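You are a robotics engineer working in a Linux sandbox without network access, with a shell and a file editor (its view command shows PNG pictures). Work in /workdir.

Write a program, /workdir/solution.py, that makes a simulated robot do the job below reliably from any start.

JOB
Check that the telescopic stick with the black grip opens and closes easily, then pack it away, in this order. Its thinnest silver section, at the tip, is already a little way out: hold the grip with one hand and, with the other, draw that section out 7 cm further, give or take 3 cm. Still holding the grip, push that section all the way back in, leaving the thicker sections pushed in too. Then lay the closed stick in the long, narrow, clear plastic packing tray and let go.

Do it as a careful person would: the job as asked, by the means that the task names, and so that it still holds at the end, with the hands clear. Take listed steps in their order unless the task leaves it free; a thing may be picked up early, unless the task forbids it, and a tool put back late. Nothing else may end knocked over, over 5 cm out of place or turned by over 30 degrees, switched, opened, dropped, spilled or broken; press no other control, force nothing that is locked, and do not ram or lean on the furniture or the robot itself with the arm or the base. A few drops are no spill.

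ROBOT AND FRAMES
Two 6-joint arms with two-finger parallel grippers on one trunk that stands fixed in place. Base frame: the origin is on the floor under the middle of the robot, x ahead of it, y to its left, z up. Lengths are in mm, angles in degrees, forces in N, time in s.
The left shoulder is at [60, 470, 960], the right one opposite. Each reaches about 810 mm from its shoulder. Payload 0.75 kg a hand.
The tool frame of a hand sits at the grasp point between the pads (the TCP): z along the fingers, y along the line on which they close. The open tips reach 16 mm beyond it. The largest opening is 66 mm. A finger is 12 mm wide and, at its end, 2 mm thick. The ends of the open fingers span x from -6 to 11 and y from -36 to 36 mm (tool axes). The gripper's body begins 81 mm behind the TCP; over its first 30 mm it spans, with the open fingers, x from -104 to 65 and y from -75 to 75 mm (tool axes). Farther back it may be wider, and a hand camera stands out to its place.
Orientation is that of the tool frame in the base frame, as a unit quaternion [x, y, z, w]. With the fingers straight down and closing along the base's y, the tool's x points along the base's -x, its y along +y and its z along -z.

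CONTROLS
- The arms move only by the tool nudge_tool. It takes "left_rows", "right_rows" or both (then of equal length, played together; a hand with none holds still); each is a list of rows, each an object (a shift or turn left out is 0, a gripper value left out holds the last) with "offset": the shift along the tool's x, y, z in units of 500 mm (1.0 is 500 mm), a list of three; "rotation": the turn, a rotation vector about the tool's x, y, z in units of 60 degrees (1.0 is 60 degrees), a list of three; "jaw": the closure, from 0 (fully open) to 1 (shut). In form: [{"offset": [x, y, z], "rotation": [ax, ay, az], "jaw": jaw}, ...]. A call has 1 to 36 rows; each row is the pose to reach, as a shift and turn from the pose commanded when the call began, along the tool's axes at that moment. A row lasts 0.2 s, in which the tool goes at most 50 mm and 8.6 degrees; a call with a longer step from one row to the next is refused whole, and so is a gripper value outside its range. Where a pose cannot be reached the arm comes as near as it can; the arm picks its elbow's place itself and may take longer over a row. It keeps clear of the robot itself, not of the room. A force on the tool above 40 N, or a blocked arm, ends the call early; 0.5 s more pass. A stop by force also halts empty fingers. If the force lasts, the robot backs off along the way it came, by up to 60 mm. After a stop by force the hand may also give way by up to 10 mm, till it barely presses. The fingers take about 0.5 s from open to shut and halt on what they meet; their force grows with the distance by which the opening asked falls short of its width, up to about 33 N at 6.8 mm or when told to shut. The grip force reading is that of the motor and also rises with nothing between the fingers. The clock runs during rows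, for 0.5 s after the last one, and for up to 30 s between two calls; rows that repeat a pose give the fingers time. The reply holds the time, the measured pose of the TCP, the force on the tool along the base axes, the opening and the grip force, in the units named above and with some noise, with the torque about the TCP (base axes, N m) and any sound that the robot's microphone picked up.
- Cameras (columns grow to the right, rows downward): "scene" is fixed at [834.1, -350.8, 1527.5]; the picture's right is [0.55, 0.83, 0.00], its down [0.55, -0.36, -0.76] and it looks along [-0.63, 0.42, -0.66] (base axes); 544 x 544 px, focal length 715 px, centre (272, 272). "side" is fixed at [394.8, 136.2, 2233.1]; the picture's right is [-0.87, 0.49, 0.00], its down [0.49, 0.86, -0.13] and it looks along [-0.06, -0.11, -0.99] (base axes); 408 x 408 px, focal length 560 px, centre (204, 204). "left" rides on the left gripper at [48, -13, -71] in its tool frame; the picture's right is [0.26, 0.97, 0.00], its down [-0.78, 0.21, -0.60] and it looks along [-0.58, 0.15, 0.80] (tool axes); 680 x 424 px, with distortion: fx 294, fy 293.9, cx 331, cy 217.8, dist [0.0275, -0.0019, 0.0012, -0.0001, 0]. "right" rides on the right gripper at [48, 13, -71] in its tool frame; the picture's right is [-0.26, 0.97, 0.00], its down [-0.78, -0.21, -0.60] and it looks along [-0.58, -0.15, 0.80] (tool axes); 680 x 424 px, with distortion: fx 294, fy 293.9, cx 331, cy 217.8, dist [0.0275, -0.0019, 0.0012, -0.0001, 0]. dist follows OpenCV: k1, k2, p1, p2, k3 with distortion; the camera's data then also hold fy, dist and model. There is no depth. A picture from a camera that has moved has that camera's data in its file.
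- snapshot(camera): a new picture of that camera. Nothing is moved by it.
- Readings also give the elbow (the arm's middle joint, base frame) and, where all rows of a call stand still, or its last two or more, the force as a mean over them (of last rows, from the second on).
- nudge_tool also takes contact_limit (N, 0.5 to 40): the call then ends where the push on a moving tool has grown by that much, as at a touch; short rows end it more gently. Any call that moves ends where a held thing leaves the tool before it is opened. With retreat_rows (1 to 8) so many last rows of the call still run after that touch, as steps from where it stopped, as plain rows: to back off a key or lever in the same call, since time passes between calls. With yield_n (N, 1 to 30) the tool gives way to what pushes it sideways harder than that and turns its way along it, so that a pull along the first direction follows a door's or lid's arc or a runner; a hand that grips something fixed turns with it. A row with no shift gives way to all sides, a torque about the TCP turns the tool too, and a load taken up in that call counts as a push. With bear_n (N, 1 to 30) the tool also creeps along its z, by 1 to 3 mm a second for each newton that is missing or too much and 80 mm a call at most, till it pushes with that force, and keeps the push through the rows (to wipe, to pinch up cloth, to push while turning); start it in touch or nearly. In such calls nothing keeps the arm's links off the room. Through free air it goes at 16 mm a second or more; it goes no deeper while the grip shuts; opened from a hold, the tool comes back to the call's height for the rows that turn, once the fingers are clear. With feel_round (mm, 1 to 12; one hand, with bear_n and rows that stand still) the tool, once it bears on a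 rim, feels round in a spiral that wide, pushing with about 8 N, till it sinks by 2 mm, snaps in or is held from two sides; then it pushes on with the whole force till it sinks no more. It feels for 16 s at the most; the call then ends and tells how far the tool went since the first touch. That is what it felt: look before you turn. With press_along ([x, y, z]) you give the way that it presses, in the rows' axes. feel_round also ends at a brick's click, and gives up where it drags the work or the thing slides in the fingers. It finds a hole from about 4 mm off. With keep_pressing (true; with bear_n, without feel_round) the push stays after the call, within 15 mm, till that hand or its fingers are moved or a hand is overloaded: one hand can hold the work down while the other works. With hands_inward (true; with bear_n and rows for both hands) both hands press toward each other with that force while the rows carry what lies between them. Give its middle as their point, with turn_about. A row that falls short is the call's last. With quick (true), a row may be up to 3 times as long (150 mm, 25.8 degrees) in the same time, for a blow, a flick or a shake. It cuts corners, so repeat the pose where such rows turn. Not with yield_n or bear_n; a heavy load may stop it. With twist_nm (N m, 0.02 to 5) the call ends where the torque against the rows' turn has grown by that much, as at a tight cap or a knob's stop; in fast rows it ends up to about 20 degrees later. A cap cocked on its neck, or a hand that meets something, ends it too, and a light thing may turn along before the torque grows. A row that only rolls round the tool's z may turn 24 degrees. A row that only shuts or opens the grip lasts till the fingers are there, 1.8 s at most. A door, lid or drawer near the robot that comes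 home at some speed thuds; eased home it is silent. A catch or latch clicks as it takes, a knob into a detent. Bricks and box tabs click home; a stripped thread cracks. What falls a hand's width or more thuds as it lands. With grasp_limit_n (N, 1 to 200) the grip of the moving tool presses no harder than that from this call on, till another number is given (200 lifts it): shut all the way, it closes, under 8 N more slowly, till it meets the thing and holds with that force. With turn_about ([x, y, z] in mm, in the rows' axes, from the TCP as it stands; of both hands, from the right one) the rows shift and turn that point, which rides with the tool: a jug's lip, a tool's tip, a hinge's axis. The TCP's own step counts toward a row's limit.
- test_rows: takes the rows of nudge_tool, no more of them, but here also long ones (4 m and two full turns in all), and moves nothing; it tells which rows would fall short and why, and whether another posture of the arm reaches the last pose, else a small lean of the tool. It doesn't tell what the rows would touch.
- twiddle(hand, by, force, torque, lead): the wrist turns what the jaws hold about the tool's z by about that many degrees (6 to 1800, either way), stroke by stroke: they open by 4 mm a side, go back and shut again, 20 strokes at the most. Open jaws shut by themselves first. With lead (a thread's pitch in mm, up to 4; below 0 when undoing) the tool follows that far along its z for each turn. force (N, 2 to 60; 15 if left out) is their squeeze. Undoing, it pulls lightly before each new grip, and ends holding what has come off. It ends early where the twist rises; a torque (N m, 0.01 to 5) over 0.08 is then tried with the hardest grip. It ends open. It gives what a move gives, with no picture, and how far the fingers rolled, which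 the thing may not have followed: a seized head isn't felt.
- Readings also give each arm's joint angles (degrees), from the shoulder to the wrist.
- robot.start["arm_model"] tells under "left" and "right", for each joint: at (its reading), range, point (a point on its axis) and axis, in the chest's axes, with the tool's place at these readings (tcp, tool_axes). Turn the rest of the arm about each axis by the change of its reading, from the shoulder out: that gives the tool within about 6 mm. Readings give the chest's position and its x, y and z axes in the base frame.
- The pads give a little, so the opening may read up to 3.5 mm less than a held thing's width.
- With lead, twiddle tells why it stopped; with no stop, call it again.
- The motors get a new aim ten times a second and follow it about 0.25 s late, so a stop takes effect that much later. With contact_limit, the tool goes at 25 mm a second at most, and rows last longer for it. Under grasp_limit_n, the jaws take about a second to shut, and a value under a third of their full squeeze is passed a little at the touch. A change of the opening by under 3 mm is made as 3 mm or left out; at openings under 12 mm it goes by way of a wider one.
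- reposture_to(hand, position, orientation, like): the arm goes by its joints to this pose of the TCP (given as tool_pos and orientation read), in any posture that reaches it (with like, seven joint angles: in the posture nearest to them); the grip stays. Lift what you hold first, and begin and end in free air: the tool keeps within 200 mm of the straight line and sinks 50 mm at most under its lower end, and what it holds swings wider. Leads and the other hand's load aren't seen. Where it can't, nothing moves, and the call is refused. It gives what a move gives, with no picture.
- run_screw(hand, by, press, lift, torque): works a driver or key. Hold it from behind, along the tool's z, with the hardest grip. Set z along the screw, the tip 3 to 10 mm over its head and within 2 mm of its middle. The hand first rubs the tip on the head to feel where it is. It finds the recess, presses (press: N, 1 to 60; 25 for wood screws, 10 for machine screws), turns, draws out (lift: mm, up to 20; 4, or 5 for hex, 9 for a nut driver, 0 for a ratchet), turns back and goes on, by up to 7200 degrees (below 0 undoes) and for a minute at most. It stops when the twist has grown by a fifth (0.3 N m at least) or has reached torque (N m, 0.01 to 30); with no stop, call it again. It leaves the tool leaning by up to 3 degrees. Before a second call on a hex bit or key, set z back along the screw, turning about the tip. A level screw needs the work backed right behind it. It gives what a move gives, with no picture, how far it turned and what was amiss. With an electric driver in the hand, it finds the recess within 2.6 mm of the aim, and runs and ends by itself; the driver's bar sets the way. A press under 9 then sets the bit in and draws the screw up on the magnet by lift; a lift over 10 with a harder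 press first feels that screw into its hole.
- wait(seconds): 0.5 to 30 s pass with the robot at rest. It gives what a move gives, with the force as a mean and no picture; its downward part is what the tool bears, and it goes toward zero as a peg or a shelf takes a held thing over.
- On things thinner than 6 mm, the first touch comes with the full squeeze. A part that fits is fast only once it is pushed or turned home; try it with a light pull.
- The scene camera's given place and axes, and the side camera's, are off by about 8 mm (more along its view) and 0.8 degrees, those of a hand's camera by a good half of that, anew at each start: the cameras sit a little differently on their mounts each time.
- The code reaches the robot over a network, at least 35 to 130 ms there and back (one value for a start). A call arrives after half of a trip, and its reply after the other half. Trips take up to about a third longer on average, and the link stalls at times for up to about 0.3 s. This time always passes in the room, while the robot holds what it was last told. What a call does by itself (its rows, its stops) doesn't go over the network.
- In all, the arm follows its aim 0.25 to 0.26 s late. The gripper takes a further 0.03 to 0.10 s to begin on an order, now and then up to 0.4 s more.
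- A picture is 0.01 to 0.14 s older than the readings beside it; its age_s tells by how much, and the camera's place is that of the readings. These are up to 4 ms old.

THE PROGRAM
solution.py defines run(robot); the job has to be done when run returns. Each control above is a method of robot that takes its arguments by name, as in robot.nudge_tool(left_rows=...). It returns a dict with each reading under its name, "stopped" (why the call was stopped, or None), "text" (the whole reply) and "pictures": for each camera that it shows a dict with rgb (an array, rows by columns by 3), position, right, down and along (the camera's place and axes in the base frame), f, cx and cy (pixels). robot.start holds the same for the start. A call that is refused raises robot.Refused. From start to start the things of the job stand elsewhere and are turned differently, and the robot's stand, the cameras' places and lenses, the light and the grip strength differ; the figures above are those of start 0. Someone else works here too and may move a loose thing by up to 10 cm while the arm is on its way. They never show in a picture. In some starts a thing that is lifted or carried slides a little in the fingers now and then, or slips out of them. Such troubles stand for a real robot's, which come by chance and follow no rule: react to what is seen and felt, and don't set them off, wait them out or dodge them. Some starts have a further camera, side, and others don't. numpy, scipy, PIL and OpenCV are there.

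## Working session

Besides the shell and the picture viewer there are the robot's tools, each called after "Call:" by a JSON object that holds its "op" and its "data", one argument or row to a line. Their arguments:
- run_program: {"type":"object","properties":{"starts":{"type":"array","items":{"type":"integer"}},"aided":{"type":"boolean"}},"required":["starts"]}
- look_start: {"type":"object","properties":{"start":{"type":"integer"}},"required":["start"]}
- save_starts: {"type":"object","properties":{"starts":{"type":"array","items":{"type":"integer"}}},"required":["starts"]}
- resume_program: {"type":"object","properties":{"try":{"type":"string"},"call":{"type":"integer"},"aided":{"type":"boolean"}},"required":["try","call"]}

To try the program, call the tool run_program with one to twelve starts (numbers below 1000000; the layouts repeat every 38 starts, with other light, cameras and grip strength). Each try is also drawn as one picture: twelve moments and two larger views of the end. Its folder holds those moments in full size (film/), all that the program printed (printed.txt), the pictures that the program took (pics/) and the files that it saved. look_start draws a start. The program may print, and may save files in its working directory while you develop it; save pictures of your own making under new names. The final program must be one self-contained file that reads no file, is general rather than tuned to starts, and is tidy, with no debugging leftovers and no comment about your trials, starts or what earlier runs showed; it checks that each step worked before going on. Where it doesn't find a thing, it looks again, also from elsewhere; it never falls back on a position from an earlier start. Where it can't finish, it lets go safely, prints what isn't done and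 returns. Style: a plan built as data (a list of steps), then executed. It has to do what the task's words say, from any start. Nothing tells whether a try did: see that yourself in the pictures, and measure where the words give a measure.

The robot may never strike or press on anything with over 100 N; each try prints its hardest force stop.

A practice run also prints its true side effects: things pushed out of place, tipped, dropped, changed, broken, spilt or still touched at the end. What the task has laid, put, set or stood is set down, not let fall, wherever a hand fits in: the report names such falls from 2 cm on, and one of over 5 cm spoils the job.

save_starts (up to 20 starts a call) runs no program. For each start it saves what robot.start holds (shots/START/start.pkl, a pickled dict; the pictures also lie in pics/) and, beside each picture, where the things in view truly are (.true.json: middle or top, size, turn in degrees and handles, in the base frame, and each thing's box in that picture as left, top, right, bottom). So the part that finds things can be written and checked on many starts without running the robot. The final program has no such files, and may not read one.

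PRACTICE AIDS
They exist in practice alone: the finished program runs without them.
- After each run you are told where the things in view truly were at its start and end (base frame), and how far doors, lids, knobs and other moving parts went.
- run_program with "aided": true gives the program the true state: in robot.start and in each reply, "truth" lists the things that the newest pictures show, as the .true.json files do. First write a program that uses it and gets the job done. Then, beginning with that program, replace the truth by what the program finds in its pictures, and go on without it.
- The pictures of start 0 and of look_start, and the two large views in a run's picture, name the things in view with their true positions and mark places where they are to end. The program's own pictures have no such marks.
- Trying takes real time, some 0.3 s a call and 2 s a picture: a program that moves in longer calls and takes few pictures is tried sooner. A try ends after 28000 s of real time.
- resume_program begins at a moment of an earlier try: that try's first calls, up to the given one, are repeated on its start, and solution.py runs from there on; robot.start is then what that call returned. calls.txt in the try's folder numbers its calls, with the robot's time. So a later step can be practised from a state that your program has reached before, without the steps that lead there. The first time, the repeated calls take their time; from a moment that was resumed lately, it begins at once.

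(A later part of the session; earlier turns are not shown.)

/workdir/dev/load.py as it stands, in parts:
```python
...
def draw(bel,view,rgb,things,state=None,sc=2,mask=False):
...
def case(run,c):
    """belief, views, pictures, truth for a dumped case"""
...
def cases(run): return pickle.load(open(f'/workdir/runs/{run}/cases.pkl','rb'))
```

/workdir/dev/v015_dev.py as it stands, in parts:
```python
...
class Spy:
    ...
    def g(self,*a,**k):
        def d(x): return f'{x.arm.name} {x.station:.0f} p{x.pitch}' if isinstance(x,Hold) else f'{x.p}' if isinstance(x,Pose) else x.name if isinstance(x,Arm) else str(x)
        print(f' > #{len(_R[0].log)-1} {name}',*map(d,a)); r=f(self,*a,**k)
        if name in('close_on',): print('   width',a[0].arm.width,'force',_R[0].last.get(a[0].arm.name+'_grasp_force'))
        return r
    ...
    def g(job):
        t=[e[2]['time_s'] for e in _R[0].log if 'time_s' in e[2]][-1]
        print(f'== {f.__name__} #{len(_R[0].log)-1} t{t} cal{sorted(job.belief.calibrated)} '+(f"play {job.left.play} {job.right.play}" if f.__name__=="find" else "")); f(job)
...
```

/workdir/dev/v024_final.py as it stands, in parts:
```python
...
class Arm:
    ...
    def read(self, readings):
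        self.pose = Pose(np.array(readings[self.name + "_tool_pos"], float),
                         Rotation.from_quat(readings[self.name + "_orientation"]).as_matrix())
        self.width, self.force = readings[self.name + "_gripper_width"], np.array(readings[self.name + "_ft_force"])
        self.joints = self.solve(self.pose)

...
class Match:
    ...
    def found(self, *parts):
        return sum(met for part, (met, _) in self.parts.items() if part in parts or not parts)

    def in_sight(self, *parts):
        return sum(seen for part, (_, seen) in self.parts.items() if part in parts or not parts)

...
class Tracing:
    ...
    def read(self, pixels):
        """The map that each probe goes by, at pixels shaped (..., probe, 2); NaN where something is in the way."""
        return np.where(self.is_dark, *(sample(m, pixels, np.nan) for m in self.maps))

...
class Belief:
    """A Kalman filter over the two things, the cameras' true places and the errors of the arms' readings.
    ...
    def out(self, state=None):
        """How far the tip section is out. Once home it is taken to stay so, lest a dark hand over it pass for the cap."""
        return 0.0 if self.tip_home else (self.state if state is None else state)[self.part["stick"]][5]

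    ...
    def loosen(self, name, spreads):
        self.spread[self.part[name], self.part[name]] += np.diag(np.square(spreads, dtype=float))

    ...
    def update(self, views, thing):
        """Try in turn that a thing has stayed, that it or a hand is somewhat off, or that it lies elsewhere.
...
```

Call:
{"op": "run_program", "data": {
  "starts": [3075,3030,3032],
  "aided": true
}}

```text
start 3075: the program ran to its end; ended at 202 s after 164 calls; force stops 0; side effects: none; picture: runs/025_start3075/film.png
truly, at the start (base frame, mm): telescopic stick middle [406.0, 238.0, 940.0], turned -79.0 degrees; stick tip section middle [392.0, 163.0, 940.0], slid to 35.0 (shut 0.0, open 218.0); clear packing tray middle [510.0, 156.0, 937.0], turned -77.0 degrees; stick fourth section middle [402.0, 218.0, 940.0], slid to 0.0 (shut 0.0, open 218.0); stick third section middle [403.0, 222.0, 940.0], slid to 0.0 (shut 0.0, open 218.0); stick second section middle [404.0, 226.0, 940.0], slid to 0.0 (shut 0.0, open 218.0); stick first section middle [404.0, 230.0, 940.0], slid to 0.0 (shut 0.0, open 218.0); practice wall middle [460.0, -610.0, 1080.0], turned 90.0 degrees; wrist cord middle [496.0, 380.0, 932.0]; zip case lid middle [462.0, 455.0, 945.0], turned to 167.3 degrees (shut 0.0, open 178.0); camera light button middle [630.0, 189.0, 956.0], slid to -0.0 (shut 0.0, open 2.0); white charging lead middle [445.0, 475.0, 940.0]; camera power button middle [632.0, 172.0, 956.0], slid to -0.0 (shut 0.0, open 2.0); inspection camera middle [630.0, 189.0, 943.0], turned 98.0 degrees; quick start card middle [496.0, 460.0, 943.0], turned 95.0 degrees; lid pocket cord middle [508.0, 461.0, 950.0]
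truly, at the end (base frame, mm): telescopic stick middle [508.0, 172.0, 945.0], turned 13.0 degrees; stick tip section middle [517.0, 131.0, 945.0], slid to 0.0 (shut 0.0, open 218.0); clear packing tray middle [510.0, 156.0, 937.0], turned -77.0 degrees; practice drain pipe middle [698.0, -390.0, 990.0], turned 90.0 degrees; practice wall middle [460.0, -610.0, 1080.0], turned 90.0 degrees; mirror tip middle [645.0, -75.0, 952.0], turned 68.0 degrees; magnet tip middle [660.0, -30.0, 956.0], turned 63.0 degrees; hook tip middle [645.0, 15.0, 960.0], turned 59.0 degrees
truly, parts that move: stick tip section slides from 0 (shut) to 218 (open) mm: 35 at the start, -0 to 107.9 on the way, 0 at the end; stick fourth section slides from 0 (shut) to 218 (open) mm: 0 at the start, 0 to 0.6 on the way, 0 at the end; stick third section slides from 0 (shut) to 218 (open) mm: 0 at the start, 0 to 0.6 on the way, 0 at the end; stick second section slides from 0 (shut) to 218 (open) mm: 0 at the start, 0 to 0.5 on the way, 0 at the end; stick first section slides from 0 (shut) to 218 (open) mm: 0 at the start, 0 to 0.5 on the way, 0 at the end; zip case lid turns from 0 (shut) to 178 (open) degrees: 167.3 at the start, 167.3 to 167.3 on the way, 167.3 at the end; camera light button slides from 0 (shut) to 2 (open) mm: -0 at the start, -0 to -0 on the way, -0 at the end; camera power button slides from 0 (shut) to 2 (open) mm: -0 at the start, -0 to -0 on the way, -0 at the end
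Setback while trying to take the black grip in the left hand: things lie otherwise than was planned for.
The stick has been opened and closed, and lies in the tray.

start 3030: the program ran to its end; ended at 199 s after 144 calls; force stops 0; side effects: none; picture: runs/025_start3030/film.png
truly, at the start (base frame, mm): telescopic stick middle [356.0, 188.0, 940.0], turned -79.0 degrees; stick tip section middle [342.0, 113.0, 940.0], slid to 35.0 (shut 0.0, open 218.0); clear packing tray middle [482.0, 135.0, 937.0], turned -96.0 degrees; warranty card middle [297.0, 555.0, 930.0], turned 107.0 degrees; specification leaflet middle [336.0, 599.0, 931.0], its own corners [[401.0, 542.0, 930.0], [402.0, 557.0, 931.0], [263.0, 570.0, 931.0], [262.0, 555.0, 931.0]], 57% lying open; microphone lead middle [261.0, 614.0, 1212.0]; practice wall middle [410.0, -660.0, 1080.0], turned 90.0 degrees; camera box middle [449.0, 740.0, 976.0], turned -1.0 degrees; zip case middle [404.0, 492.0, 940.0], turned 95.0 degrees; case zip middle [454.0, 546.0, 948.0], slid to 0.0 (shut 104.0, open 0.0); user guide leaflet middle [477.0, 611.0, 931.0], its own corners [[544.0, 557.0, 930.0], [545.0, 572.0, 930.0], [405.0, 579.0, 930.0], [404.0, 564.0, 930.0]], 57% lying open; microphone middle [186.0, 462.0, 1254.0], turned to 0.0 degrees (shut 0.0, open 25.0); white charging lead middle [395.0, 425.0, 940.0]; microphone bracket middle [201.0, 541.0, 1335.0], turned to 0.0 degrees (shut 0.0, open -25.0); zip case lid middle [412.0, 405.0, 945.0], turned to 167.3 degrees (shut 0.0, open 178.0); lid pocket cord middle [416.0, 407.0, 950.0]
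truly, at the end (base frame, mm): telescopic stick middle [482.0, 151.0, 945.0], turned 174.0 degrees; stick tip section middle [478.0, 110.0, 945.0], slid to 0.0 (shut 0.0, open 218.0); clear packing tray middle [482.0, 135.0, 937.0], turned -96.0 degrees; mirror tip middle [595.0, -125.0, 952.0], turned 68.0 degrees; practice drain pipe middle [648.0, -440.0, 990.0], turned 90.0 degrees; magnet tip middle [610.0, -80.0, 956.0], turned 63.0 degrees; hook tip middle [595.0, -35.0, 960.0], turned 59.0 degrees; practice wall middle [410.0, -660.0, 1080.0], turned 90.0 degrees; steel parts dish middle [720.0, -35.0, 944.0], turned 90.0 degrees; stick second section middle [481.0, 138.0, 945.0], slid to 0.0 (shut 0.0, open 218.0); stick first section middle [481.0, 142.0, 945.0], slid to 0.0 (shut 0.0, open 218.0)
truly, parts that move: stick tip section slides from 0 (shut) to 218 (open) mm: 35 at the start, -0 to 122.5 on the way, 0 at the end; case zip slides from 104 (shut) to 0 (open) mm: 0 at the start, 0 to 0 on the way, 0 at the end; microphone turns from 0 (shut) to 25 (open) degrees: 0 at the start, 0 to 0.9 on the way, 0.9 at the end; microphone bracket turns from 0 (shut) to -25 (open) degrees: 0 at the start, 0 to 0 on the way, 0 at the end; zip case lid turns from 0 (shut) to 178 (open) degrees: 167.3 at the start, 167.3 to 167.3 on the way, 167.3 at the end; boom lock knob turns from 0 (shut) to 120 (open) degrees: 0 at the start, 0 to 0 on the way, 0 at the end; viewer power button slides from 0 (shut) to 2 (open) mm: -0 at the start, -0 to -0 on the way, -0 at the end; viewer still button slides from 0 (shut) to 2 (open) mm: -0 at the start, -0 to -0 on the way, -0 at the end
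Setback while trying to take the black grip in the left hand: things lie otherwise than was planned for.
The stick has been opened and closed, and lies in the tray.

start 3032: the program ran to its end; ended at 136 s after 138 calls; force stops 1, the hardest at 40 N; side effects: none; picture: runs/025_start3032/film.png
truly, at the start (base frame, mm): telescopic stick middle [456.0, 88.0, 940.0], turned -79.0 degrees; stick tip section middle [442.0, 13.0, 940.0], slid to 35.0 (shut 0.0, open 218.0); clear packing tray middle [584.0, 20.0, 937.0], turned -88.0 degrees; stick fourth section middle [452.0, 68.0, 940.0], slid to 0.0 (shut 0.0, open 218.0); stick third section middle [453.0, 72.0, 940.0], slid to 0.0 (shut 0.0, open 218.0); stick second section middle [454.0, 76.0, 940.0], slid to 0.0 (shut 0.0, open 218.0); stick first section middle [454.0, 80.0, 940.0], slid to 0.0 (shut 0.0, open 218.0); wrist cord middle [546.0, 230.0, 932.0]; zip case lid middle [512.0, 305.0, 945.0], turned to 167.3 degrees (shut 0.0, open 178.0); lid pocket cord middle [516.0, 307.0, 950.0]; white charging lead middle [495.0, 325.0, 940.0]; lid pocket cord middle [532.0, 308.0, 950.0]; lid pocket cord middle [545.0, 310.0, 950.0]; quick start card middle [546.0, 310.0, 943.0], turned 95.0 degrees; lid pocket cord middle [558.0, 311.0, 950.0]; small white plug middle [554.0, 321.0, 944.0], turned 95.0 degrees
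truly, at the end (base frame, mm): telescopic stick middle [583.0, 37.0, 945.0], turned -178.0 degrees; stick tip section middle [585.0, -5.0, 945.0], slid to 0.0 (shut 0.0, open 218.0); clear packing tray middle [583.0, 20.0, 937.0], turned -88.0 degrees; mirror tip middle [695.0, -225.0, 952.0], turned 68.0 degrees; magnet tip middle [710.0, -180.0, 956.0], turned 63.0 degrees; hook tip middle [695.0, -135.0, 960.0], turned 59.0 degrees; camera power button middle [682.0, 22.0, 956.0], slid to -0.0 (shut 0.0, open 2.0); camera light button middle [680.0, 39.0, 956.0], slid to -0.0 (shut 0.0, open 2.0); inspection camera middle [680.0, 39.0, 943.0], turned 98.0 degrees; practice drain pipe middle [748.0, -540.0, 990.0], turned 90.0 degrees
truly, parts that move: stick tip section slides from 0 (shut) to 218 (open) mm: 35 at the start, -0 to 102.7 on the way, 0 at the end; stick fourth section slides from 0 (shut) to 218 (open) mm: 0 at the start, 0 to 0.6 on the way, 0 at the end; stick third section slides from 0 (shut) to 218 (open) mm: 0 at the start, 0 to 0.5 on the way, 0 at the end; stick second section slides from 0 (shut) to 218 (open) mm: 0 at the start, 0 to 0.5 on the way, 0 at the end; stick first section slides from 0 (shut) to 218 (open) mm: 0 at the start, 0 to 0.4 on the way, 0 at the end; zip case lid turns from 0 (shut) to 178 (open) degrees: 167.3 at the start, 167.3 to 167.4 on the way, 167.4 at the end; camera light button slides from 0 (shut) to 2 (open) mm: -0 at the start, -0 to -0 on the way, -0 at the end; camera power button slides from 0 (shut) to 2 (open) mm: -0 at the start, -0 to -0 on the way, -0 at the end
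  !! 119 row 7 (left hand): the force on the tool passed its limit at 40  []
The stick has been opened and closed, and lies in the tray.
```

```bash
cd /workdir && python3 dev/summ.py 025; sed -n '/== hold_out/,/== push_tip/p' runs/025_start3030/dbg.txt | cut -c1-230; echo ======; sed -n '/== hold_out/,/== push_tip/p' runs/025_start3075/dbg.txt | cut -c1-230
```

```text
025_start3030 side F33.1 r90p20 r60p32 l-28p0 r197p32 r280p32 rel along0.8 across1.3 drop11 maxmiss5 [left, right] stops 0
     Setback while trying to take the black grip in the left hand: things lie otherwise than was planned for.
025_start3032 side F27.5 r90p20 l-12p32 r196p16 r265p16 rel along0.0 across1.6 drop13 maxmiss5 [left, right] stops 1
025_start3075 side F21.2 r118p32 l0p0 l-28p0 r196p32 r267p32 r266p32 rel along0.7 across0.7 drop9 maxmiss7 [left, right] stops 0
     Setback while trying to take the black grip in the left hand: things lie otherwise than was planned for.
== hold_out #76 t129.2 cal['left', 'right'] 
 > #76 lift
   #77 move left [355.3  17.4 973.8] miss[-0.9  1.2 -2.7] 0.6deg n1 F[-11.7  16.2 -10.4] elbow1190
   #80 stick [354.3  -8.9 964.8] yaw-89.6 dip0.3 out35.9 |T [359.  -7. 965.] yaw-63.0 tip76.0 dz-1.0
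        left:25/27 x18/18 c0.55 s0.8 | scene:43/46 x28/31 c0.34 s0.3 | side:43/45 x31/32 c0.43 s0.6
   #80 tray [477.5 132.1 929.9] yaw-96.2 |T [482. 135. 937.] yaw-96.0
        left:BAD 9/11 x3/3 c0.13 s1.5 | scene:76/76 x36/36 c0.47 s0.1 | side:76/76 x36/36 c0.46 s0.1
== draw_tip #80 t131.1 cal['left', 'right'] 
 > #80 slide_tip 119.28743845460079 12
 > #80 close_on right 197 p32
   #82 move right [ 356.1 -209.3 1006.9] miss[-0.2  0.2 -1.5] 0.3deg n1 F[ 5.7  3.2 -0.4] elbow1260
   #85 stick [354.7  -9.3 966.9] yaw-89.5 dip0.1 out35.6 |T [359.  -7. 966.] yaw-71.0 tip77.0 dz0.0
        right:28/28 x28/28 c0.51 s0.8 | scene:32/36 x17/21 c0.30 s0.4 | side:31/38 x19/25 c0.38 s0.3
   #85 tray [477.6 132.2 929.9] yaw-96.2 |T [482. 135. 937.] yaw-96.0
        right:51/52 x22/22 c0.27 s0.7 | scene:76/76 x36/36 c0.47 s0.1 | side:76/76 x36/36 c0.46 s0.1
   #86 move right [ 356.1 -209.7  991.2] miss[-1.4  0.9  3.8] 0.7deg n1 F[6.9 4.  4.2] elbow1260
   #89 stick [354.7  -9.4 966.9] yaw-89.6 dip0.1 out35.4 |T [359.  -7. 967.] yaw-76.0 tip77.0 dz-1.0
        right:28/28 x28/28 c0.52 s0.3 | scene:32/36 x17/21 c0.30 s0.1 | side:29/36 x17/23 c0.36 s0.4
   #89 tray [477.6 132.2 929.9] yaw-96.1 |T [482. 135. 937.] yaw-96.0
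        right:49/50 x21/21 c0.23 s0.5 | scene:76/76 x36/36 c0.47 s0.1 | side:76/76 x36/36 c0.46 s0.1
   #90 move right [ 356.1 -209.8  971.4] miss[-0.4  0.1  0.6] 0.4deg n1 F[1.7 0.1 3.1] elbow1260
   #93 stick [354.9  -9.5 967.2] yaw-89.5 dip-0.0 out35.3 |T [359.  -7. 967.] yaw-81.0 tip77.0 dz0.0
        right:26/27 x26/27 c0.51 s0.4 | scene:36/37 x21/21 c0.30 s0.4 | side:27/34 x15/21 c0.37 s0.4
   #93 tray [477.6 132.2 929.9] yaw-96.1 |T [482. 135. 937.] yaw-96.0
        right:46/48 x17/17 c0.21 s0.8 | scene:76/76 x36/36 c0.47 s0.1 | side:76/76 x36/36 c0.46 s0.1
   width 12.9 force 33.3
   #100 stick [354.  -10.5 967.4] yaw-89.4 dip0.4 out119.3 |T [359.  -8. 967.] yaw-72.0 tip167.0 dz-1.0
        right:BAD 13/24 x13/24 c0.42 s0.9 | left:28/30 x21/21 c0.55 s0.3 | scene:30/35 x15/20 c0.31 s0.4 | side:31/40 x19/27 c0.37 s0.3 | right:BAD 13/23 x13/23 c0.44 s0.4 | left:17/26 x8/16 c0.57 s0.2 | scene:30/35 x15/20 c0.31 s
   #100 tray [477.6 132.3 929.9] yaw-96.1 |T [482. 135. 937.] yaw-96.0
        right:BAD 63/74 x32/34 c0.19 s1.0 | left:BAD 10/12 x4/4 c0.12 s1.5 | scene:76/76 x36/36 c0.47 s0.1 | side:76/76 x36/36 c0.46 s0.1 | right:BAD 66/73 x33/34 c0.19 s1.3 | left:11/13 x5/5 c0.22 s0.8 | scene:76/76 x36/36 c0.47 
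== push_tip #100 t145.1 cal['left', 'right'] 
======
== hold_out #68 t93.6 cal['left', 'right'] 
 > #68 lift
   #69 move left [402.7  63.2 975.2] miss[ 0.2  1.  -4.2] 0.6deg n1 F[-20.   21.8 -10.5] elbow1186
   #72 stick [402.4  37.8 962.7] yaw-89.8 dip0.6 out34.9 |T [409.  37. 963.] yaw-69.0 tip77.0 dz-1.0
        left:25/29 x19/21 c0.49 s0.7 | scene:54/55 x36/37 c0.42 s0.4 | side:28/32 x25/26 c0.38 s0.3
   #72 tray [503.5 156.4 929.7] yaw-77.1 |T [510. 156. 937.] yaw-77.0
        left:10/10 x4/4 c0.22 s1.9 | scene:76/76 x36/36 c0.42 s0.3 | side:73/74 x36/36 c0.42 s0.3
== draw_tip #72 t96.0 cal['left', 'right'] 
 > #72 slide_tip 106.01778237010353 12
 > #72 close_on right 196 p32
   #74 move right [ 403.7 -161.7 1002.4] miss[ 0.5  0.2 -1.2] 0.2deg n1 F[-1.1 -0.1 -1.9] elbow1254
   #77 stick [403.1  37.8 963.8] yaw-89.9 dip0.5 out34.9 |T [409.  37. 963.] yaw-74.0 tip77.0 dz0.0
        right:30/30 x29/29 c0.49 s0.4 | scene:43/44 x25/26 c0.39 s0.3 | side:BAD 11/25 x7/18 c0.27 s0.3 | right:29/29 x28/28 c0.51 s0.3 | scene:43/44 x25/26 c0.39 s0.4 | side:BAD 11/25 x7/18 c0.28 s0.2 | right:30/30 x29/29 c0.49 s
   #77 tray [503.6 156.5 929.7] yaw-77.1 |T [510. 156. 937.] yaw-77.0
        right:BAD 45/45 x17/17 c0.11 s0.9 | scene:76/76 x36/36 c0.42 s0.1 | side:73/74 x36/36 c0.41 s0.2
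   #78 move right [ 403.6 -161.6  987.5] miss[ 1.  -0.2  3.3] 0.3deg n1 F[-4.7 -3.3 -2.2] elbow1254
   #81 stick [403.1  37.7 963.6] yaw-89.9 dip0.5 out34.9 |T [409.  37. 964.] yaw-75.0 tip77.0 dz-1.0
        right:27/30 x27/30 c0.47 s0.3 | scene:41/44 x23/26 c0.39 s0.3 | side:BAD 11/24 x7/17 c0.30 s0.2 | right:28/30 x28/30 c0.47 s0.1 | scene:41/44 x23/26 c0.39 s0.3 | side:BAD 12/24 x7/17 c0.31 s0.1 | right:28/30 x28/30 c0.47 s
   #81 tray [503.6 156.5 929.7] yaw-77.1 |T [510. 156. 937.] yaw-77.0
        right:BAD 45/45 x17/17 c0.09 s1.0 | scene:76/76 x36/36 c0.42 s0.1 | side:73/74 x36/36 c0.41 s0.2
   #82 move right [ 403.5 -161.8  967.2] miss[0.4 0.6 1.2] 0.3deg n1 F[ 0.7 -0.4  1.4] elbow1253
   #85 stick [403.   37.6 963.4] yaw-89.9 dip0.5 out34.8 |T [409.  37. 964.] yaw-76.0 tip77.0 dz-1.0
        right:26/29 x26/29 c0.51 s0.3 | scene:40/44 x22/26 c0.39 s0.2 | side:BAD 11/26 x7/20 c0.33 s0.5 | right:BAD 20/46 x6/29 c0.19 s2.4 | scene:40/44 x22/26 c0.39 s0.2 | side:BAD 13/26 x9/20 c0.33 s0.6 | right:27/38 x20/28 c0.4
   #85 tray [503.7 156.4 929.7] yaw-77.1 |T [510. 156. 937.] yaw-77.0
        right:BAD 42/49 x20/20 c0.08 s0.9 | scene:76/76 x36/36 c0.42 s0.1 | side:73/74 x36/36 c0.41 s0.1 | right:BAD 40/47 x18/18 c0.08 s0.9 | scene:76/76 x36/36 c0.42 s0.1 | side:73/74 x36/36 c0.41 s0.1 | scene:76/76 x36/36 c0.43
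   width 13.2 force 21.0
   #92 stick [402.2  36.3 963. ] yaw-89.7 dip0.9 out106.0 |T [409.  35. 963.] yaw-78.0 tip151.0 dz-3.0
        right:BAD 17/38 x10/28 c0.28 s2.1 | left:28/30 x19/21 c0.47 s0.6 | scene:39/44 x21/26 c0.40 s0.4 | side:20/23 x15/16 c0.34 s0.4 | right:BAD 36/51 x8/23 c0.41 s2.6 | left:BAD 17/41 x11/32 c0.34 s1.8 | scene:39/44 x21/26 c0.
   #92 tray [503.8 156.4 929.7] yaw-77.1 |T [510. 156. 937.] yaw-77.0
        right:BAD 42/57 x21/21 c0.09 s0.9 | left:BAD 10/10 x4/4 c0.20 s1.1 | scene:76/76 x36/36 c0.42 s0.1 | side:73/74 x36/36 c0.42 s0.2 | right:BAD 41/57 x21/21 c0.09 s0.9 | left:9/9 x3/3 c0.24 s0.4 | scene:76/76 x36/36 c0.42 s1
 > #92 close_on right 267 p32
   #94 move right [ 403.7 -234.2  964.1] miss[-0.7  0.4  1.6] 0.2deg n2 F[-5.8 -3.  -3.4] elbow1258
   #97 stick [402.6  36.2 962.4] yaw-89.7 dip1.1 out108.6 |T [409.  36. 962.] yaw-78.0 tip152.0 dz-3.0
        right:28/28 x28/28 c0.45 s0.7 | scene:39/44 x21/26 c0.39 s0.2 | side:16/23 x11/16 c0.30 s0.2
   #97 tray [503.8 156.4 929.7] yaw-77.1 |T [510. 156. 937.] yaw-77.0
        right:BAD 44/58 x22/22 c0.09 s0.6 | scene:76/76 x36/36 c0.42 s0.1 | side:73/74 x36/36 c0.41 s0.1 | right:BAD 45/58 x22/22 c0.09 s0.9 | scene:76/76 x36/36 c0.42 s0.1 | side:73/74 x36/36 c0.41 s0.1 | scene:76/76 x36/36 c0.42
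   #98 move right [ 404.4 -234.3  962.5] miss[ 0.1  1.6 -0.5] 0.2deg n1 F[-2.1  0.1 -1.9] elbow1257
   #101 stick [402.9  36.3 962.1] yaw-89.7 dip1.2 out108.0 |T [409.  36. 962.] yaw-79.0 tip152.0 dz-3.0
        right:29/29 x29/29 c0.43 s0.5 | scene:40/44 x22/26 c0.39 s0.1 | side:16/23 x11/16 c0.29 s0.1
   #101 tray [503.8 156.4 929.7] yaw-77.1 |T [510. 156. 937.] yaw-77.0
        right:BAD 44/58 x21/21 c0.10 s0.7 | scene:76/76 x36/36 c0.42 s0.1 | side:73/74 x36/36 c0.41 s0.1 | right:BAD 44/58 x21/21 c0.10 s0.9 | scene:76/76 x36/36 c0.42 s0.1 | side:73/74 x36/36 c0.41 s0.2 | scene:76/76 x36/36 c0.42
   width 13.2 force 20.6
   #108 stick [404.6  38.3 960.8] yaw-89.8 dip1.5 out104.9 |T [411.  38. 961.] yaw-86.0 tip148.1 dz-4.0
        right:28/28 x28/28 c0.46 s0.4 | left:28/30 x19/21 c0.47 s0.3 | scene:37/44 x19/26 c0.39 s0.3 | side:19/21 x15/16 c0.29 s0.3
   #108 tray [503.8 156.4 929.7] yaw-77.1 |T [510. 156. 937.] yaw-77.0
        right:BAD 41/57 x21/21 c0.09 s0.4 | left:BAD 11/11 x5/5 c0.19 s1.5 | scene:76/76 x36/36 c0.42 s0.1 | side:73/75 x36/36 c0.40 s0.1 | right:BAD 42/58 x22/22 c0.09 s0.6 | left:11/11 x5/5 c0.25 s0.4 | scene:76/76 x36/36 c0.42 
== push_tip #108 t136.6 cal['left', 'right'] 
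```

```bash
cd /workdir && python3 - <<'E'
import re,glob,numpy as np
first=[];draw=[]
for d in sorted(glob.glob('runs/01[4-6]_*')+glob.glob('runs/02[015]_*')):
    try: t=open(d+'/dbg.txt').read()
    except: continue
    o=re.findall(r'out([\d.-]+)',t.split('== take_grip')[0]); 
    p=re.findall(r' out([\d.-]+)',t.split('== draw_tip')[0])
    if o and p: first.append(float(o[0])); draw.append(float(p[-1]))
print(len(first)); print('first',np.sort(first)); print('draw',np.sort(draw))
E
cat dev/pics.py | head -30; python3 dev/pics.py 025_start3075 89 90 91 2>&1 | tail -3; sed -n 1,8p runs/025_start3030/dbg.txt | cut -c1-250
```

```text
46
first [33.6 33.7 34.1 34.1 34.3 34.3 34.3 34.3 34.4 34.5 34.5 34.6 34.6 34.6
 34.6 34.7 34.7 34.7 34.8 34.8 34.8 34.8 34.8 34.8 34.9 34.9 34.9 34.9
 34.9 34.9 35.1 35.1 35.1 35.1 35.2 35.3 35.3 35.4 35.4 35.4 35.4 35.6
 35.6 35.6 36.1 48. ]
draw [34.1 34.2 34.3 34.3 34.4 34.4 34.4 34.4 34.5 34.5 34.5 34.6 34.6 34.6
 34.6 34.6 34.7 34.7 34.7 34.7 34.7 34.8 34.8 34.8 34.8 34.8 34.9 34.9
 34.9 34.9 34.9 34.9 34.9 34.9 35.  35.  35.  35.  35.  35.1 35.2 35.2
 35.3 35.4 35.5 35.9]
import sys,pickle,numpy as np,cv2
# pics.py run idx... : montage of snapshots by log index
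log=pickle.load(open(f'runs/{sys.argv[1]}/log.pkl','rb'))
ims=[]
for i in map(int,sys.argv[2:]):
    for c,p in log[i][-1].get('pictures',{}).items():
        im=np.ascontiguousarray(p['rgb'][...,::-1]).copy(); cv2.putText(im,f'{i} {c}',(5,20),0,.7,(0,0,255),2); ims.append(im)
cols=2 if len(ims)<=4 else 3
w=max(i.shape[1] for i in ims);h=max(i.shape[0] for i in ims); M=np.zeros((h*-(-len(ims)//cols),w*cols,3),np.uint8)
for k,i in enumerate(ims): M[k//cols*h:][:i.shape[0],k%cols*w:][:,:i.shape[1]]=i
cv2.imwrite('/tmp/m.png',M)
== get_ready #0 t0.0 cal[] 
== find #16 t46.7 cal[] play [0.2 1.8 0.5 0.2 0.2 0.2] [0.3 1.9 0.6 0.3 0.2 0.3]
   #18 stick [342.3 174.9 940.1] yaw-101.3 dip-0.0 out48.0 |T [356. 188. 940.] yaw-79.0 tip76.3 dz0.0
        scene:46/47 x18/19 c0.47 s0.2 | side:40/40 x12/12 c0.56 s2.5
   #18 tray [468.2 122.  930. ] yaw-96.2 |T [482. 135. 937.] yaw-96.0
        scene:76/76 x36/36 c0.49 s0.7 | side:71/71 x36/36 c0.46 s0.7
== take_grip #18 t46.7 cal[] 
 > #19 close_on right 90 p20
```

View /tmp/m.png

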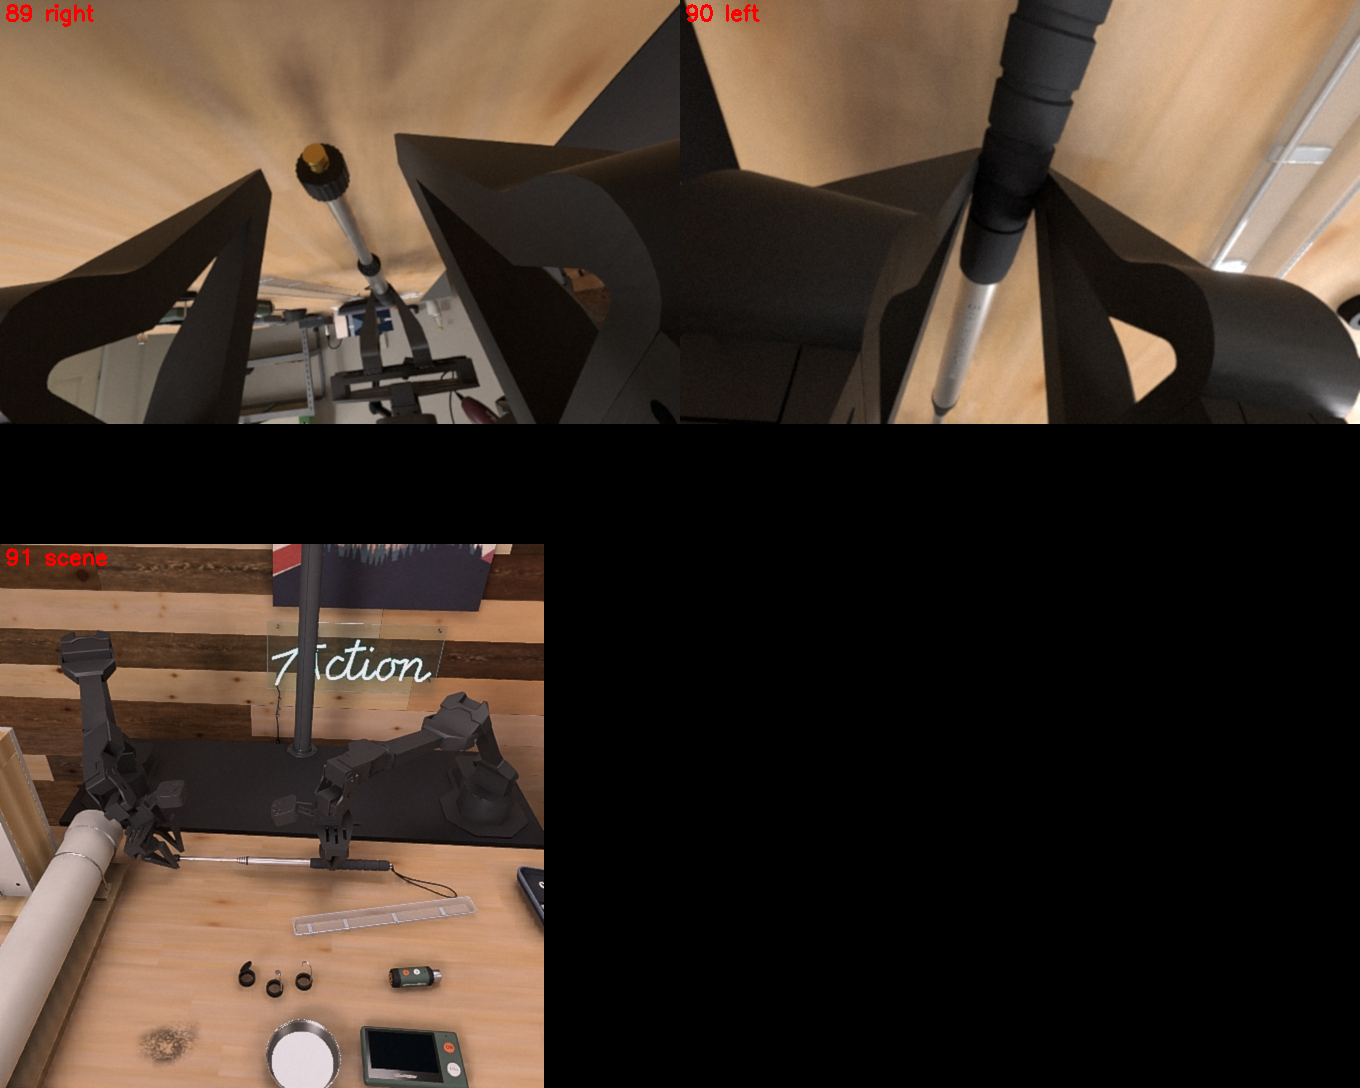

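```bash
cd /workdir && cat dev/cases.py dev/upd.py dev/casepic.py | head -90
```

```text
"""cases.py run... : replay a run with its own solution.py and dump the belief before each update -> cases.pkl"""
import sys,pickle,os,types,tempfile
for run in sys.argv[1:]:
    d=f'/workdir/runs/{run}'; log=pickle.load(open(d+'/log.pkl','rb'))
    m=types.ModuleType('sol'); sys.modules['sol']=m; exec(open(d+'/solution.py').read(),m.__dict__)
    class Refused(Exception): pass
    class R:
        start=log[0][-1]; i=0
        def __getattr__(s,n):
            def call(**k):
                R.i+=1; assert log[R.i][0]==n,(R.i,n); return log[R.i][-1]
            return call
    R.Refused=Refused
    cases=[]; up=m.Belief.update
    def update(self,views,thing):
        t=[(None if x.anchor is None else (x.anchor.p,x.anchor.R),x.holder and x.holder.name) for x in (self.stick,self.tray)]
        cases.append(dict(at=R.i,views=[v.name for v in views],thing=thing.name,state=self.state.copy(),spread=self.spread.copy(),things=t,cal=set(self.calibrated)))
        return up(self,views,thing)
    m.Belief.update=update
    os.chdir(tempfile.mkdtemp()); m.Spy.save=lambda s:None
    m.run(R()); pickle.dump(cases,open(d+'/cases.pkl','wb')); print(run,len(cases),R.i,len(log))
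exec(open('/workdir/dev/load.py').read())
run=sys.argv[1]
_obs=Belief.observe; L=[]
def obs(s,v,t): m=_obs(s,v,t); L.append(f"{v.name}:{'' if m.good else 'BAD '}{m.found()}/{m.in_sight()} x{m.found(*CROSSWISE)}/{m.in_sight(*CROSSWISE)} s{m.surprise:.1f}"); return m
Belief.observe=obs
for at in map(int,sys.argv[2:]):
    c=[c for c in cases(run) if c['at']==at and c['thing']=='stick'][0]
    bel,views,pics,T=case(run,c); L.clear(); t=time.time(); g=bel.update(views,bel.stick)
    print(at,list(g),bel.place(bel.stick).p,round(bel.out(),1),T['stick']['centre'],'right',bel.state[bel.part['right']],f'{time.time()-t:.1f}s\n  ',' | '.join(L))
exec(open('/workdir/dev/load.py').read())
# casepic.py run at thing cam[,cam] scale
run,at,th,cams,sc=sys.argv[1],int(sys.argv[2]),sys.argv[3],sys.argv[4].split(','),float(sys.argv[5])
c=[c for c in cases(run) if c['at']==at and c['thing']==th][0]
bel,views,pics,T=case(run,c); thing=getattr(bel,th); ims=[]
bel.loosen(th,bel.SLIPS[0] if thing.holder else bel.NUDGES[0])
for v in views:
    m=bel.observe(v,thing); print(v.name,show(m))
    if v.name in cams:
        im=draw(bel,v,pics[v.name]['rgb'],[thing],state=m.state,sc=sc,mask=True)
        if v.name in('scene','side'):
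            px=v.pixels((bel.eye(v).inverse()@bel.place(thing)).carry(np.array([[-190,0,0],[200+bel.out(),0,0.]])))*sc
            a,b=np.maximum(px.min(0)-20*sc,0).astype(int),(px.max(0)+20*sc).astype(int); im=im[a[1]:b[1],a[0]:b[0]]
            if im.shape[0]>im.shape[1]: im=np.ascontiguousarray(np.rot90(im))
        ims.append(im)
sheet(ims,1)
```

```bash
cd /workdir && python3 dev/cases.py 025_start3075 025_start3030 2>&1 | tail -2; cat dev/load.py | head -40; python3 dev/upd.py 025_start3075 92; python3 dev/upd.py 025_start3030 100; python3 dev/casepic.py 025_start3075 92 stick right 1.3; grep -c "right:BAD" /dev/null; python3 - <<'E'
import re,glob
n=b=0
for d in sorted(glob.glob('runs/01[4-6]_*')+glob.glob('runs/02[15]_*')):
    try: L=open(d+'/dbg.txt').read().split('\n')
    except: continue
    on=False
    for i,l in enumerate(L):
        if 'slide_tip' in l: on=True
        if l.startswith('== ') and 'tip' not in l: on=False
        if on and l.startswith('   width'):
            r=L[i+2] if 'stick' in L[i+1] else ''
            if r:
                n+=1
                if r.strip().startswith('right:BAD'): b+=1; print(d[5:],L[i+1][3:9],re.findall(r'out\S+',L[i+1]),re.findall(r'right:[^|]*',r))
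print(n,b)
E
```

```text
025_start3030 44 144 145
import sys,pickle,glob,os,time,json
for _f in sorted(glob.glob('/workdir/src/*.py')): exec(compile(open(_f).read(),_f,'exec'))
np.set_printoptions(precision=1,suppress=True,linewidth=200)
def truth(rep,name):
    t=rep['truth']
    for x in (t if isinstance(t,list) else t['things']):
        if x['name']==name: return x
LAY={l[0]:l for l in pickle.load(open('/workdir/dev/layouts.pkl','rb'))}
def shot(n): return pickle.load(open(f'/workdir/shots/{n}/start.pkl','rb'))
class Fake:
    def __init__(s,st): s.start=st
def setup(st):
    b=Body(Fake(st)); return b,Belief(b,st)
def draw(bel,view,rgb,things,state=None,sc=2,mask=False):
    im=cv2.resize(np.ascontiguousarray(rgb[...,::-1]),None,fx=sc,fy=sc,interpolation=cv2.INTER_CUBIC)
    for th in things:
        st=bel.state if state is None else state
        rel=bel.eye(view,st).inverse()@bel.place(th,st); out=bel.out(st)*(th is bel.stick)
        maps=bel.maps(view,th)
        if mask: m=cv2.resize(np.isnan(maps[0]).astype(np.uint8),None,fx=sc,fy=sc,interpolation=0)>0; im[m]=im[m]*.7+np.array([60,0,0])
        t=Tracing(view,maps,th.outline,lambda u:(rel,out),np.zeros(1)); off,vis=t.edges(2.5)
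        for p,n,o,v in zip(t.pixels[0],t.normal,off,vis):
            if abs(p).max()>3000: continue
            c=(0,255,0) if abs(o)<1.3 else (0,0,255) if v else (255,255,0); tg=np.array([n[1],-n[0]])*1.5
            cv2.line(im,tuple((((p-tg+.5)*sc-.5)*16).astype(int)),tuple((((p+tg+.5)*sc-.5)*16).astype(int)),c,1,cv2.LINE_AA,4)
    return im
def sheet(ims,cols,out='/tmp/m.png'):
    w=max(i.shape[1] for i in ims);h=max(i.shape[0] for i in ims); M=np.zeros((h*-(-len(ims)//cols),w*cols,3),np.uint8)
    for k,i in enumerate(ims): M[k//cols*h:][:i.shape[0],k%cols*w:][:,:i.shape[1]]=i
    cv2.imwrite(out,M)
def show(m): return f"{'OK ' if m.good else 'BAD'} sh{m.share():.2f} c{m.contrast:.2f} s{m.surprise:.1f} "+' '.join(f'{k}:{a}/{n}' for k,(a,n) in m.parts.items() if n)
def fingers(arm): return Thing("fingers", lambda eye, out: finger_outline(arm.width), 0, Pose(np.zeros(3), np.eye(3)), arm)
def replay(run):
    """yields (index, body, belief, view, rgb, reply) for each snapshot"""
    log=pickle.load(open(run+'/log.pkl','rb')); b,bel=setup(log[0][-1])
    for i,e in enumerate(log[1:],1):
        r=e[-1]
        if 'left_tool_pos' in r:
            for a in b.arms: a.read(r)
        for c,p in r.get('pictures',{}).items(): yield i,b,bel,View(c,p),p['rgb'],r
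92 ['left', 'scene', 'side'] [402.2  36.3 963. ] 106.0 [409.0, 35.0, 963.0] right [-0.1 -0.3  0.4  1.4  0.3 -1.  -1.4 -3.7 -0.7] 1.0s
   right:BAD 17/38 x10/28 s2.1 | left:28/30 x19/21 s0.6 | scene:39/44 x21/26 s0.4 | side:20/23 x15/16 s0.4 | right:BAD 36/51 x8/23 s2.6 | left:BAD 17/41 x11/32 s1.8 | scene:39/44 x21/26 s0.2 | side:20/23 x15/16 s0.2 | right:BAD 25/52 x10/32 s1.6 | left:26/29 x19/21 s0.6 | scene:39/44 x21/26 s0.5 | side:20/23 x15/16 s0.4
100 ['left', 'scene', 'side'] [354.  -10.5 967.4] 119.3 [359.0, -8.0, 967.0] right [ 0.6 -0.1  0.3 -1.5 -0.3 -5.3 -3.6 -3.1 -1.3] 0.9s
   right:BAD 13/24 x13/24 s0.9 | left:28/30 x21/21 s0.3 | scene:30/35 x15/20 s0.4 | side:31/40 x19/27 s0.3 | right:BAD 13/23 x13/23 s0.4 | left:17/26 x8/16 s0.2 | scene:30/35 x15/20 s0.2 | side:31/40 x19/27 s0.2 | right:BAD 24/39 x10/25 s0.4 | left:28/30 x21/21 s0.2 | scene:30/35 x15/20 s0.3 | side:31/40 x19/27 s0.3
right BAD sh0.45 c0.28 s2.1 butt:0/4 cap:10/10 collars:0/11 grip:7/10 grip end:0/3
left OK  sh0.93 c0.47 s0.6 collars:14/16 grip:9/9 grip end:5/5
scene OK  sh0.89 c0.40 s0.4 butt:5/5 collars:11/16 grip:18/18 grip end:5/5
side OK  sh0.87 c0.34 s0.4 collars:15/16 grip:5/7
0
025_start3030 #100 s ['out119.3'] ['right:BAD 13/24 x13/24 c0.42 s0.9 ', 'right:BAD 13/23 x13/23 c0.44 s0.4 ', 'right:BAD 24/39 x10/25 c0.25 s0.4 ']
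025_start3075 #92 st ['out106.0'] ['right:BAD 17/38 x10/28 c0.28 s2.1 ', 'right:BAD 36/51 x8/23 c0.41 s2.6 ', 'right:BAD 25/52 x10/32 c0.31 s1.6 ']
81 2
```

View /tmp/m.png

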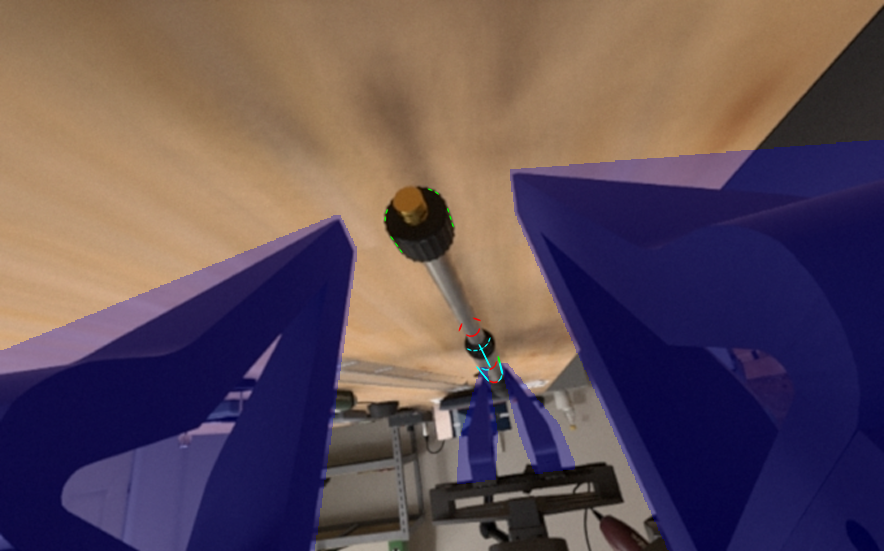

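```bash
cd /workdir && sed -n '40,70p' dev/load.py; nproc; ls -d runs/021_* | sed 's/runs\///' | grep -v -E "start(47|65)$" | xargs -P 4 -n 1 python3 dev/cases.py 2>&1 | grep "^021"; python3 dev/cases.py 025_start3032 | tail -1
```

```text
        for c,p in r.get('pictures',{}).items(): yield i,b,bel,View(c,p),p['rgb'],r
_LOGS={}
def case(run,c):
    """belief, views, pictures, truth for a dumped case"""
    if run not in _LOGS: _LOGS.clear(); _LOGS[run]=pickle.load(open(f'/workdir/runs/{run}/log.pkl','rb'))
    log=_LOGS[run]; b,bel=setup(log[0][-1]); i=c['at']
    r=[e[-1] for e in log[:i+1] if 'left_tool_pos' in e[-1]][-1]
    for a in b.arms: a.read(r)
    bel.state,bel.spread,bel.calibrated=c['state'].copy(),c['spread'].copy(),set(c['cal'])
    for th,(an,h) in zip((bel.stick,bel.tray),c['things']): th.anchor=an and Pose(*an); th.holder=h and bel.arms[h]
    pics={}
    for e in log[:i+1]: pics.update(e[-1].get('pictures',{}))
    T={}
    for e in log[max(0,i-4):i+1]:
        if 'truth' in e[-1]:
            for k,n in (('stick','telescopic stick'),('tray','clear packing tray'),('tip','stick tip section')):
                if truth(e[-1],n): T[k]=truth(e[-1],n)
    return bel,[View(n,pics[n]) for n in c['views']],pics,T
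def cases(run): return pickle.load(open(f'/workdir/runs/{run}/cases.pkl','rb'))
2
021_start10 60 176 177
021_start2 50 146 147
021_start19 48 149 150
021_start22 66 196 197
021_start41 48 150 151
021_start33 56 167 168
021_start26 62 182 183
021_start53 48 142 143
021_start456028 50 164 165
021_start56 46 143 144
025_start3032 46 138 139
```

```bash
cd /workdir && cat > dev/afterslide.py <<'E'
exec(open('/workdir/dev/load.py').read())
runs=[os.path.basename(d) for d in sorted(glob.glob('/workdir/runs/02[15]_*')) if os.path.exists(d+'/cases.pkl')]
opts={'none':np.zeros(9),'wrist':np.array([.3,.3,.5,1.5,2,1.5,1,1,1]),'amiss':np.array(Belief.ARM_AMISS),'half':np.array(Belief.ARM)*.6}
for run in runs:
    log=pickle.load(open(f'/workdir/runs/{run}/log.pkl','rb'))
    C=[c for c in cases(run) if c['thing']=='stick' and c['views'][:2]==['right','left'] and c['things'][0][1]=='left']
    for c in C:
        s=f'{run[4:]:12s} #{c["at"]:3d} '
        for k,v in opts.items():
            bel,views,pics,T=case(run,c); bel.loosen('right',v); g=bel.update(views,bel.stick)
            true=np.linalg.norm(np.array(T['tip']['centre'])-T['stick']['centre'])-42 if 'tip' in T else np.nan
            m=g.get('right')
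            s+=f'| {k} {"%2d/%2d s%.1f"%(m.found(),m.in_sight(),m.surprise) if m else "   BAD    "} {bel.out()-true:+.1f} '
        print(s,f'true{true:.0f}',bel.state[bel.part['right']][3:6]-c['state'][bel.part['right']][3:6])
E
python3 dev/afterslide.py
```

```text
start10      #127 | none 29/29 s0.7 -1.7 | wrist 29/29 s0.7 -2.2 | amiss 29/29 s0.5 -2.9 | half 29/29 s0.7 -2.6  true105 [ 0.2 -0.3  0.1]
start10      #139 | none 27/27 s0.6 -1.1 | wrist 27/27 s0.4 -1.0 | amiss 26/27 s0.3 -0.9 | half 27/27 s0.4 -0.9  true0 [ 0.2 -0.1 -0.3]
start19      # 99 | none 28/28 s0.6 -0.9 | wrist 28/28 s0.6 -1.2 | amiss 28/28 s0.5 -2.0 | half 28/28 s0.6 -1.4  true105 [ 0.1 -0.2 -0.1]
start19      #112 | none 26/26 s0.3 -0.8 | wrist 26/26 s0.3 -0.8 | amiss 26/26 s0.3 -0.8 | half 26/26 s0.2 -0.8  true0 [ 0.5 -0.2 -0.2]
start2       # 61 | none 25/29 s1.0 -1.5 | wrist    BAD     -2.1 | amiss    BAD     -2.1 | half    BAD     -2.1  true108 [ 0.  0. -0.]
start2       # 74 | none 21/25 s0.7 -0.8 | wrist    BAD     -0.4 | amiss    BAD     -0.4 | half 17/25 s0.4 -0.6  true0 [ 0.9 -0.4 -0.6]
start22      #132 | none 29/29 s0.7 -0.7 | wrist 28/28 s0.7 -1.0 | amiss 29/29 s0.6 -1.4 | half 28/28 s0.7 -1.2  true104 [-0.2 -0.1  0.1]
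start22      #154 | none 28/28 s0.3 -0.8 | wrist 28/28 s0.3 -0.8 | amiss 28/28 s0.2 -0.7 | half 28/28 s0.2 -0.7  true0 [ 0.4 -0.   0.2]
start26      #127 | none 28/29 s0.9 -1.1 | wrist 28/29 s0.9 -1.3 | amiss 29/29 s0.9 -1.9 | half 29/29 s0.9 -1.6  true104 [-0.1 -0.   0.2]
start26      #141 | none 27/28 s1.5 -1.0 | wrist 27/30 s0.9 -0.6 | amiss 27/30 s0.8 -0.5 | half 27/30 s0.4 -0.5  true0 [ 1.8 -0.8 -0.9]
start33      #118 | none 28/28 s0.6 -1.1 | wrist 28/28 s0.6 -1.5 | amiss    BAD     +0.2 | half    BAD     +0.2  true105 [-0. -0. -0.]
start33      #132 | none 23/24 s0.6 -1.0 | wrist 24/24 s0.5 -1.0 | amiss 24/24 s0.4 -0.9 | half 24/24 s0.4 -1.0  true0 [0.3 0.1 0. ]
start41      #109 | none 27/28 s0.9 -1.5 | wrist    BAD     -2.7 | amiss    BAD     -2.7 | half 27/28 s0.4 -2.8  true108 [-0.3 -0.1  0.1]
start41      #121 | none 20/23 s0.4 -0.6 | wrist 21/25 s0.3 -0.6 | amiss 20/25 s0.3 -0.6 | half 19/24 s0.3 -0.6  true0 [-0.1  0.2  0.1]
start456028  #104 | none 25/28 s0.9 -1.0 | wrist    BAD     -1.9 | amiss    BAD     -1.9 | half    BAD     -1.9  true110 [ 0. -0. -0.]
start456028  #116 | none 22/24 s0.5 -1.6 | wrist 22/24 s0.5 -1.6 | amiss 22/24 s0.5 -1.5 | half 19/24 s0.5 -1.0  true0 [ 0.3 -0.1 -0.4]
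start53      # 94 | none 28/28 s0.8 -1.4 | wrist 28/28 s0.6 -1.7 | amiss 28/28 s0.4 -2.5 | half 28/28 s0.6 -2.2  true108 [ 0.  -0.2  0.1]
start53      #107 | none 25/25 s0.5 -0.6 | wrist 25/25 s0.4 -0.6 | amiss 25/25 s0.3 -0.7 | half 25/25 s0.3 -0.7  true0 [ 0.3 -0.1 -0.1]
start56      # 92 | none 29/30 s1.0 -1.0 | wrist 29/30 s0.9 -1.3 | amiss 28/29 s0.8 -2.0 | half 29/30 s0.9 -1.7  true105 [-0.3 -0.   0.1]
start56      #105 | none 24/26 s0.7 -0.7 | wrist 24/26 s0.6 -0.8 | amiss 24/26 s0.5 -0.7 | half 24/26 s0.6 -0.8  true0 [ 0.3 -0.3 -0.3]
start3030    #100 | none    BAD     -5.7 | wrist 23/26 s0.8 -0.7 | amiss 22/26 s0.6 -3.3 | half 21/25 s0.4 -2.4  true125 [-0.  -0.   0.3]
start3030    #113 | none 20/23 s0.6 -1.2 | wrist 21/23 s0.5 -1.3 | amiss 18/24 s0.5 -0.7 | half 17/25 s0.7 -0.7  true0 [ 0.6 -0.2 -0.6]
start3032    # 93 | none 29/29 s0.7 -0.6 | wrist 29/29 s0.7 -0.9 | amiss 28/28 s0.6 -1.1 | half 29/29 s0.7 -1.1  true104 [-0.2 -0.1  0.1]
start3032    #106 | none 25/25 s0.6 +0.3 | wrist 25/25 s0.5 +0.2 | amiss 25/25 s0.4 +0.2 | half 25/25 s0.4 +0.2  true-1 [ 0.3 -0.2 -0.1]
start3075    # 92 | none    BAD     -3.0 | wrist    BAD     -3.0 | amiss    BAD     -3.0 | half    BAD     -3.0  true109 [-0.  0. -0.]
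start3075    #108 | none 28/28 s0.4 -1.2 | wrist    BAD     -0.0 | amiss    BAD     -0.0 | half    BAD     -0.0  true106 [-0.  0. -0.]
start3075    #130 | none 20/23 s0.6 -1.4 | wrist 32/42 s1.5 +2.8 | amiss 31/42 s1.4 +2.9 | half 32/41 s1.4 +2.7  true0 [ 5.6 -2.6 -5. ]
```

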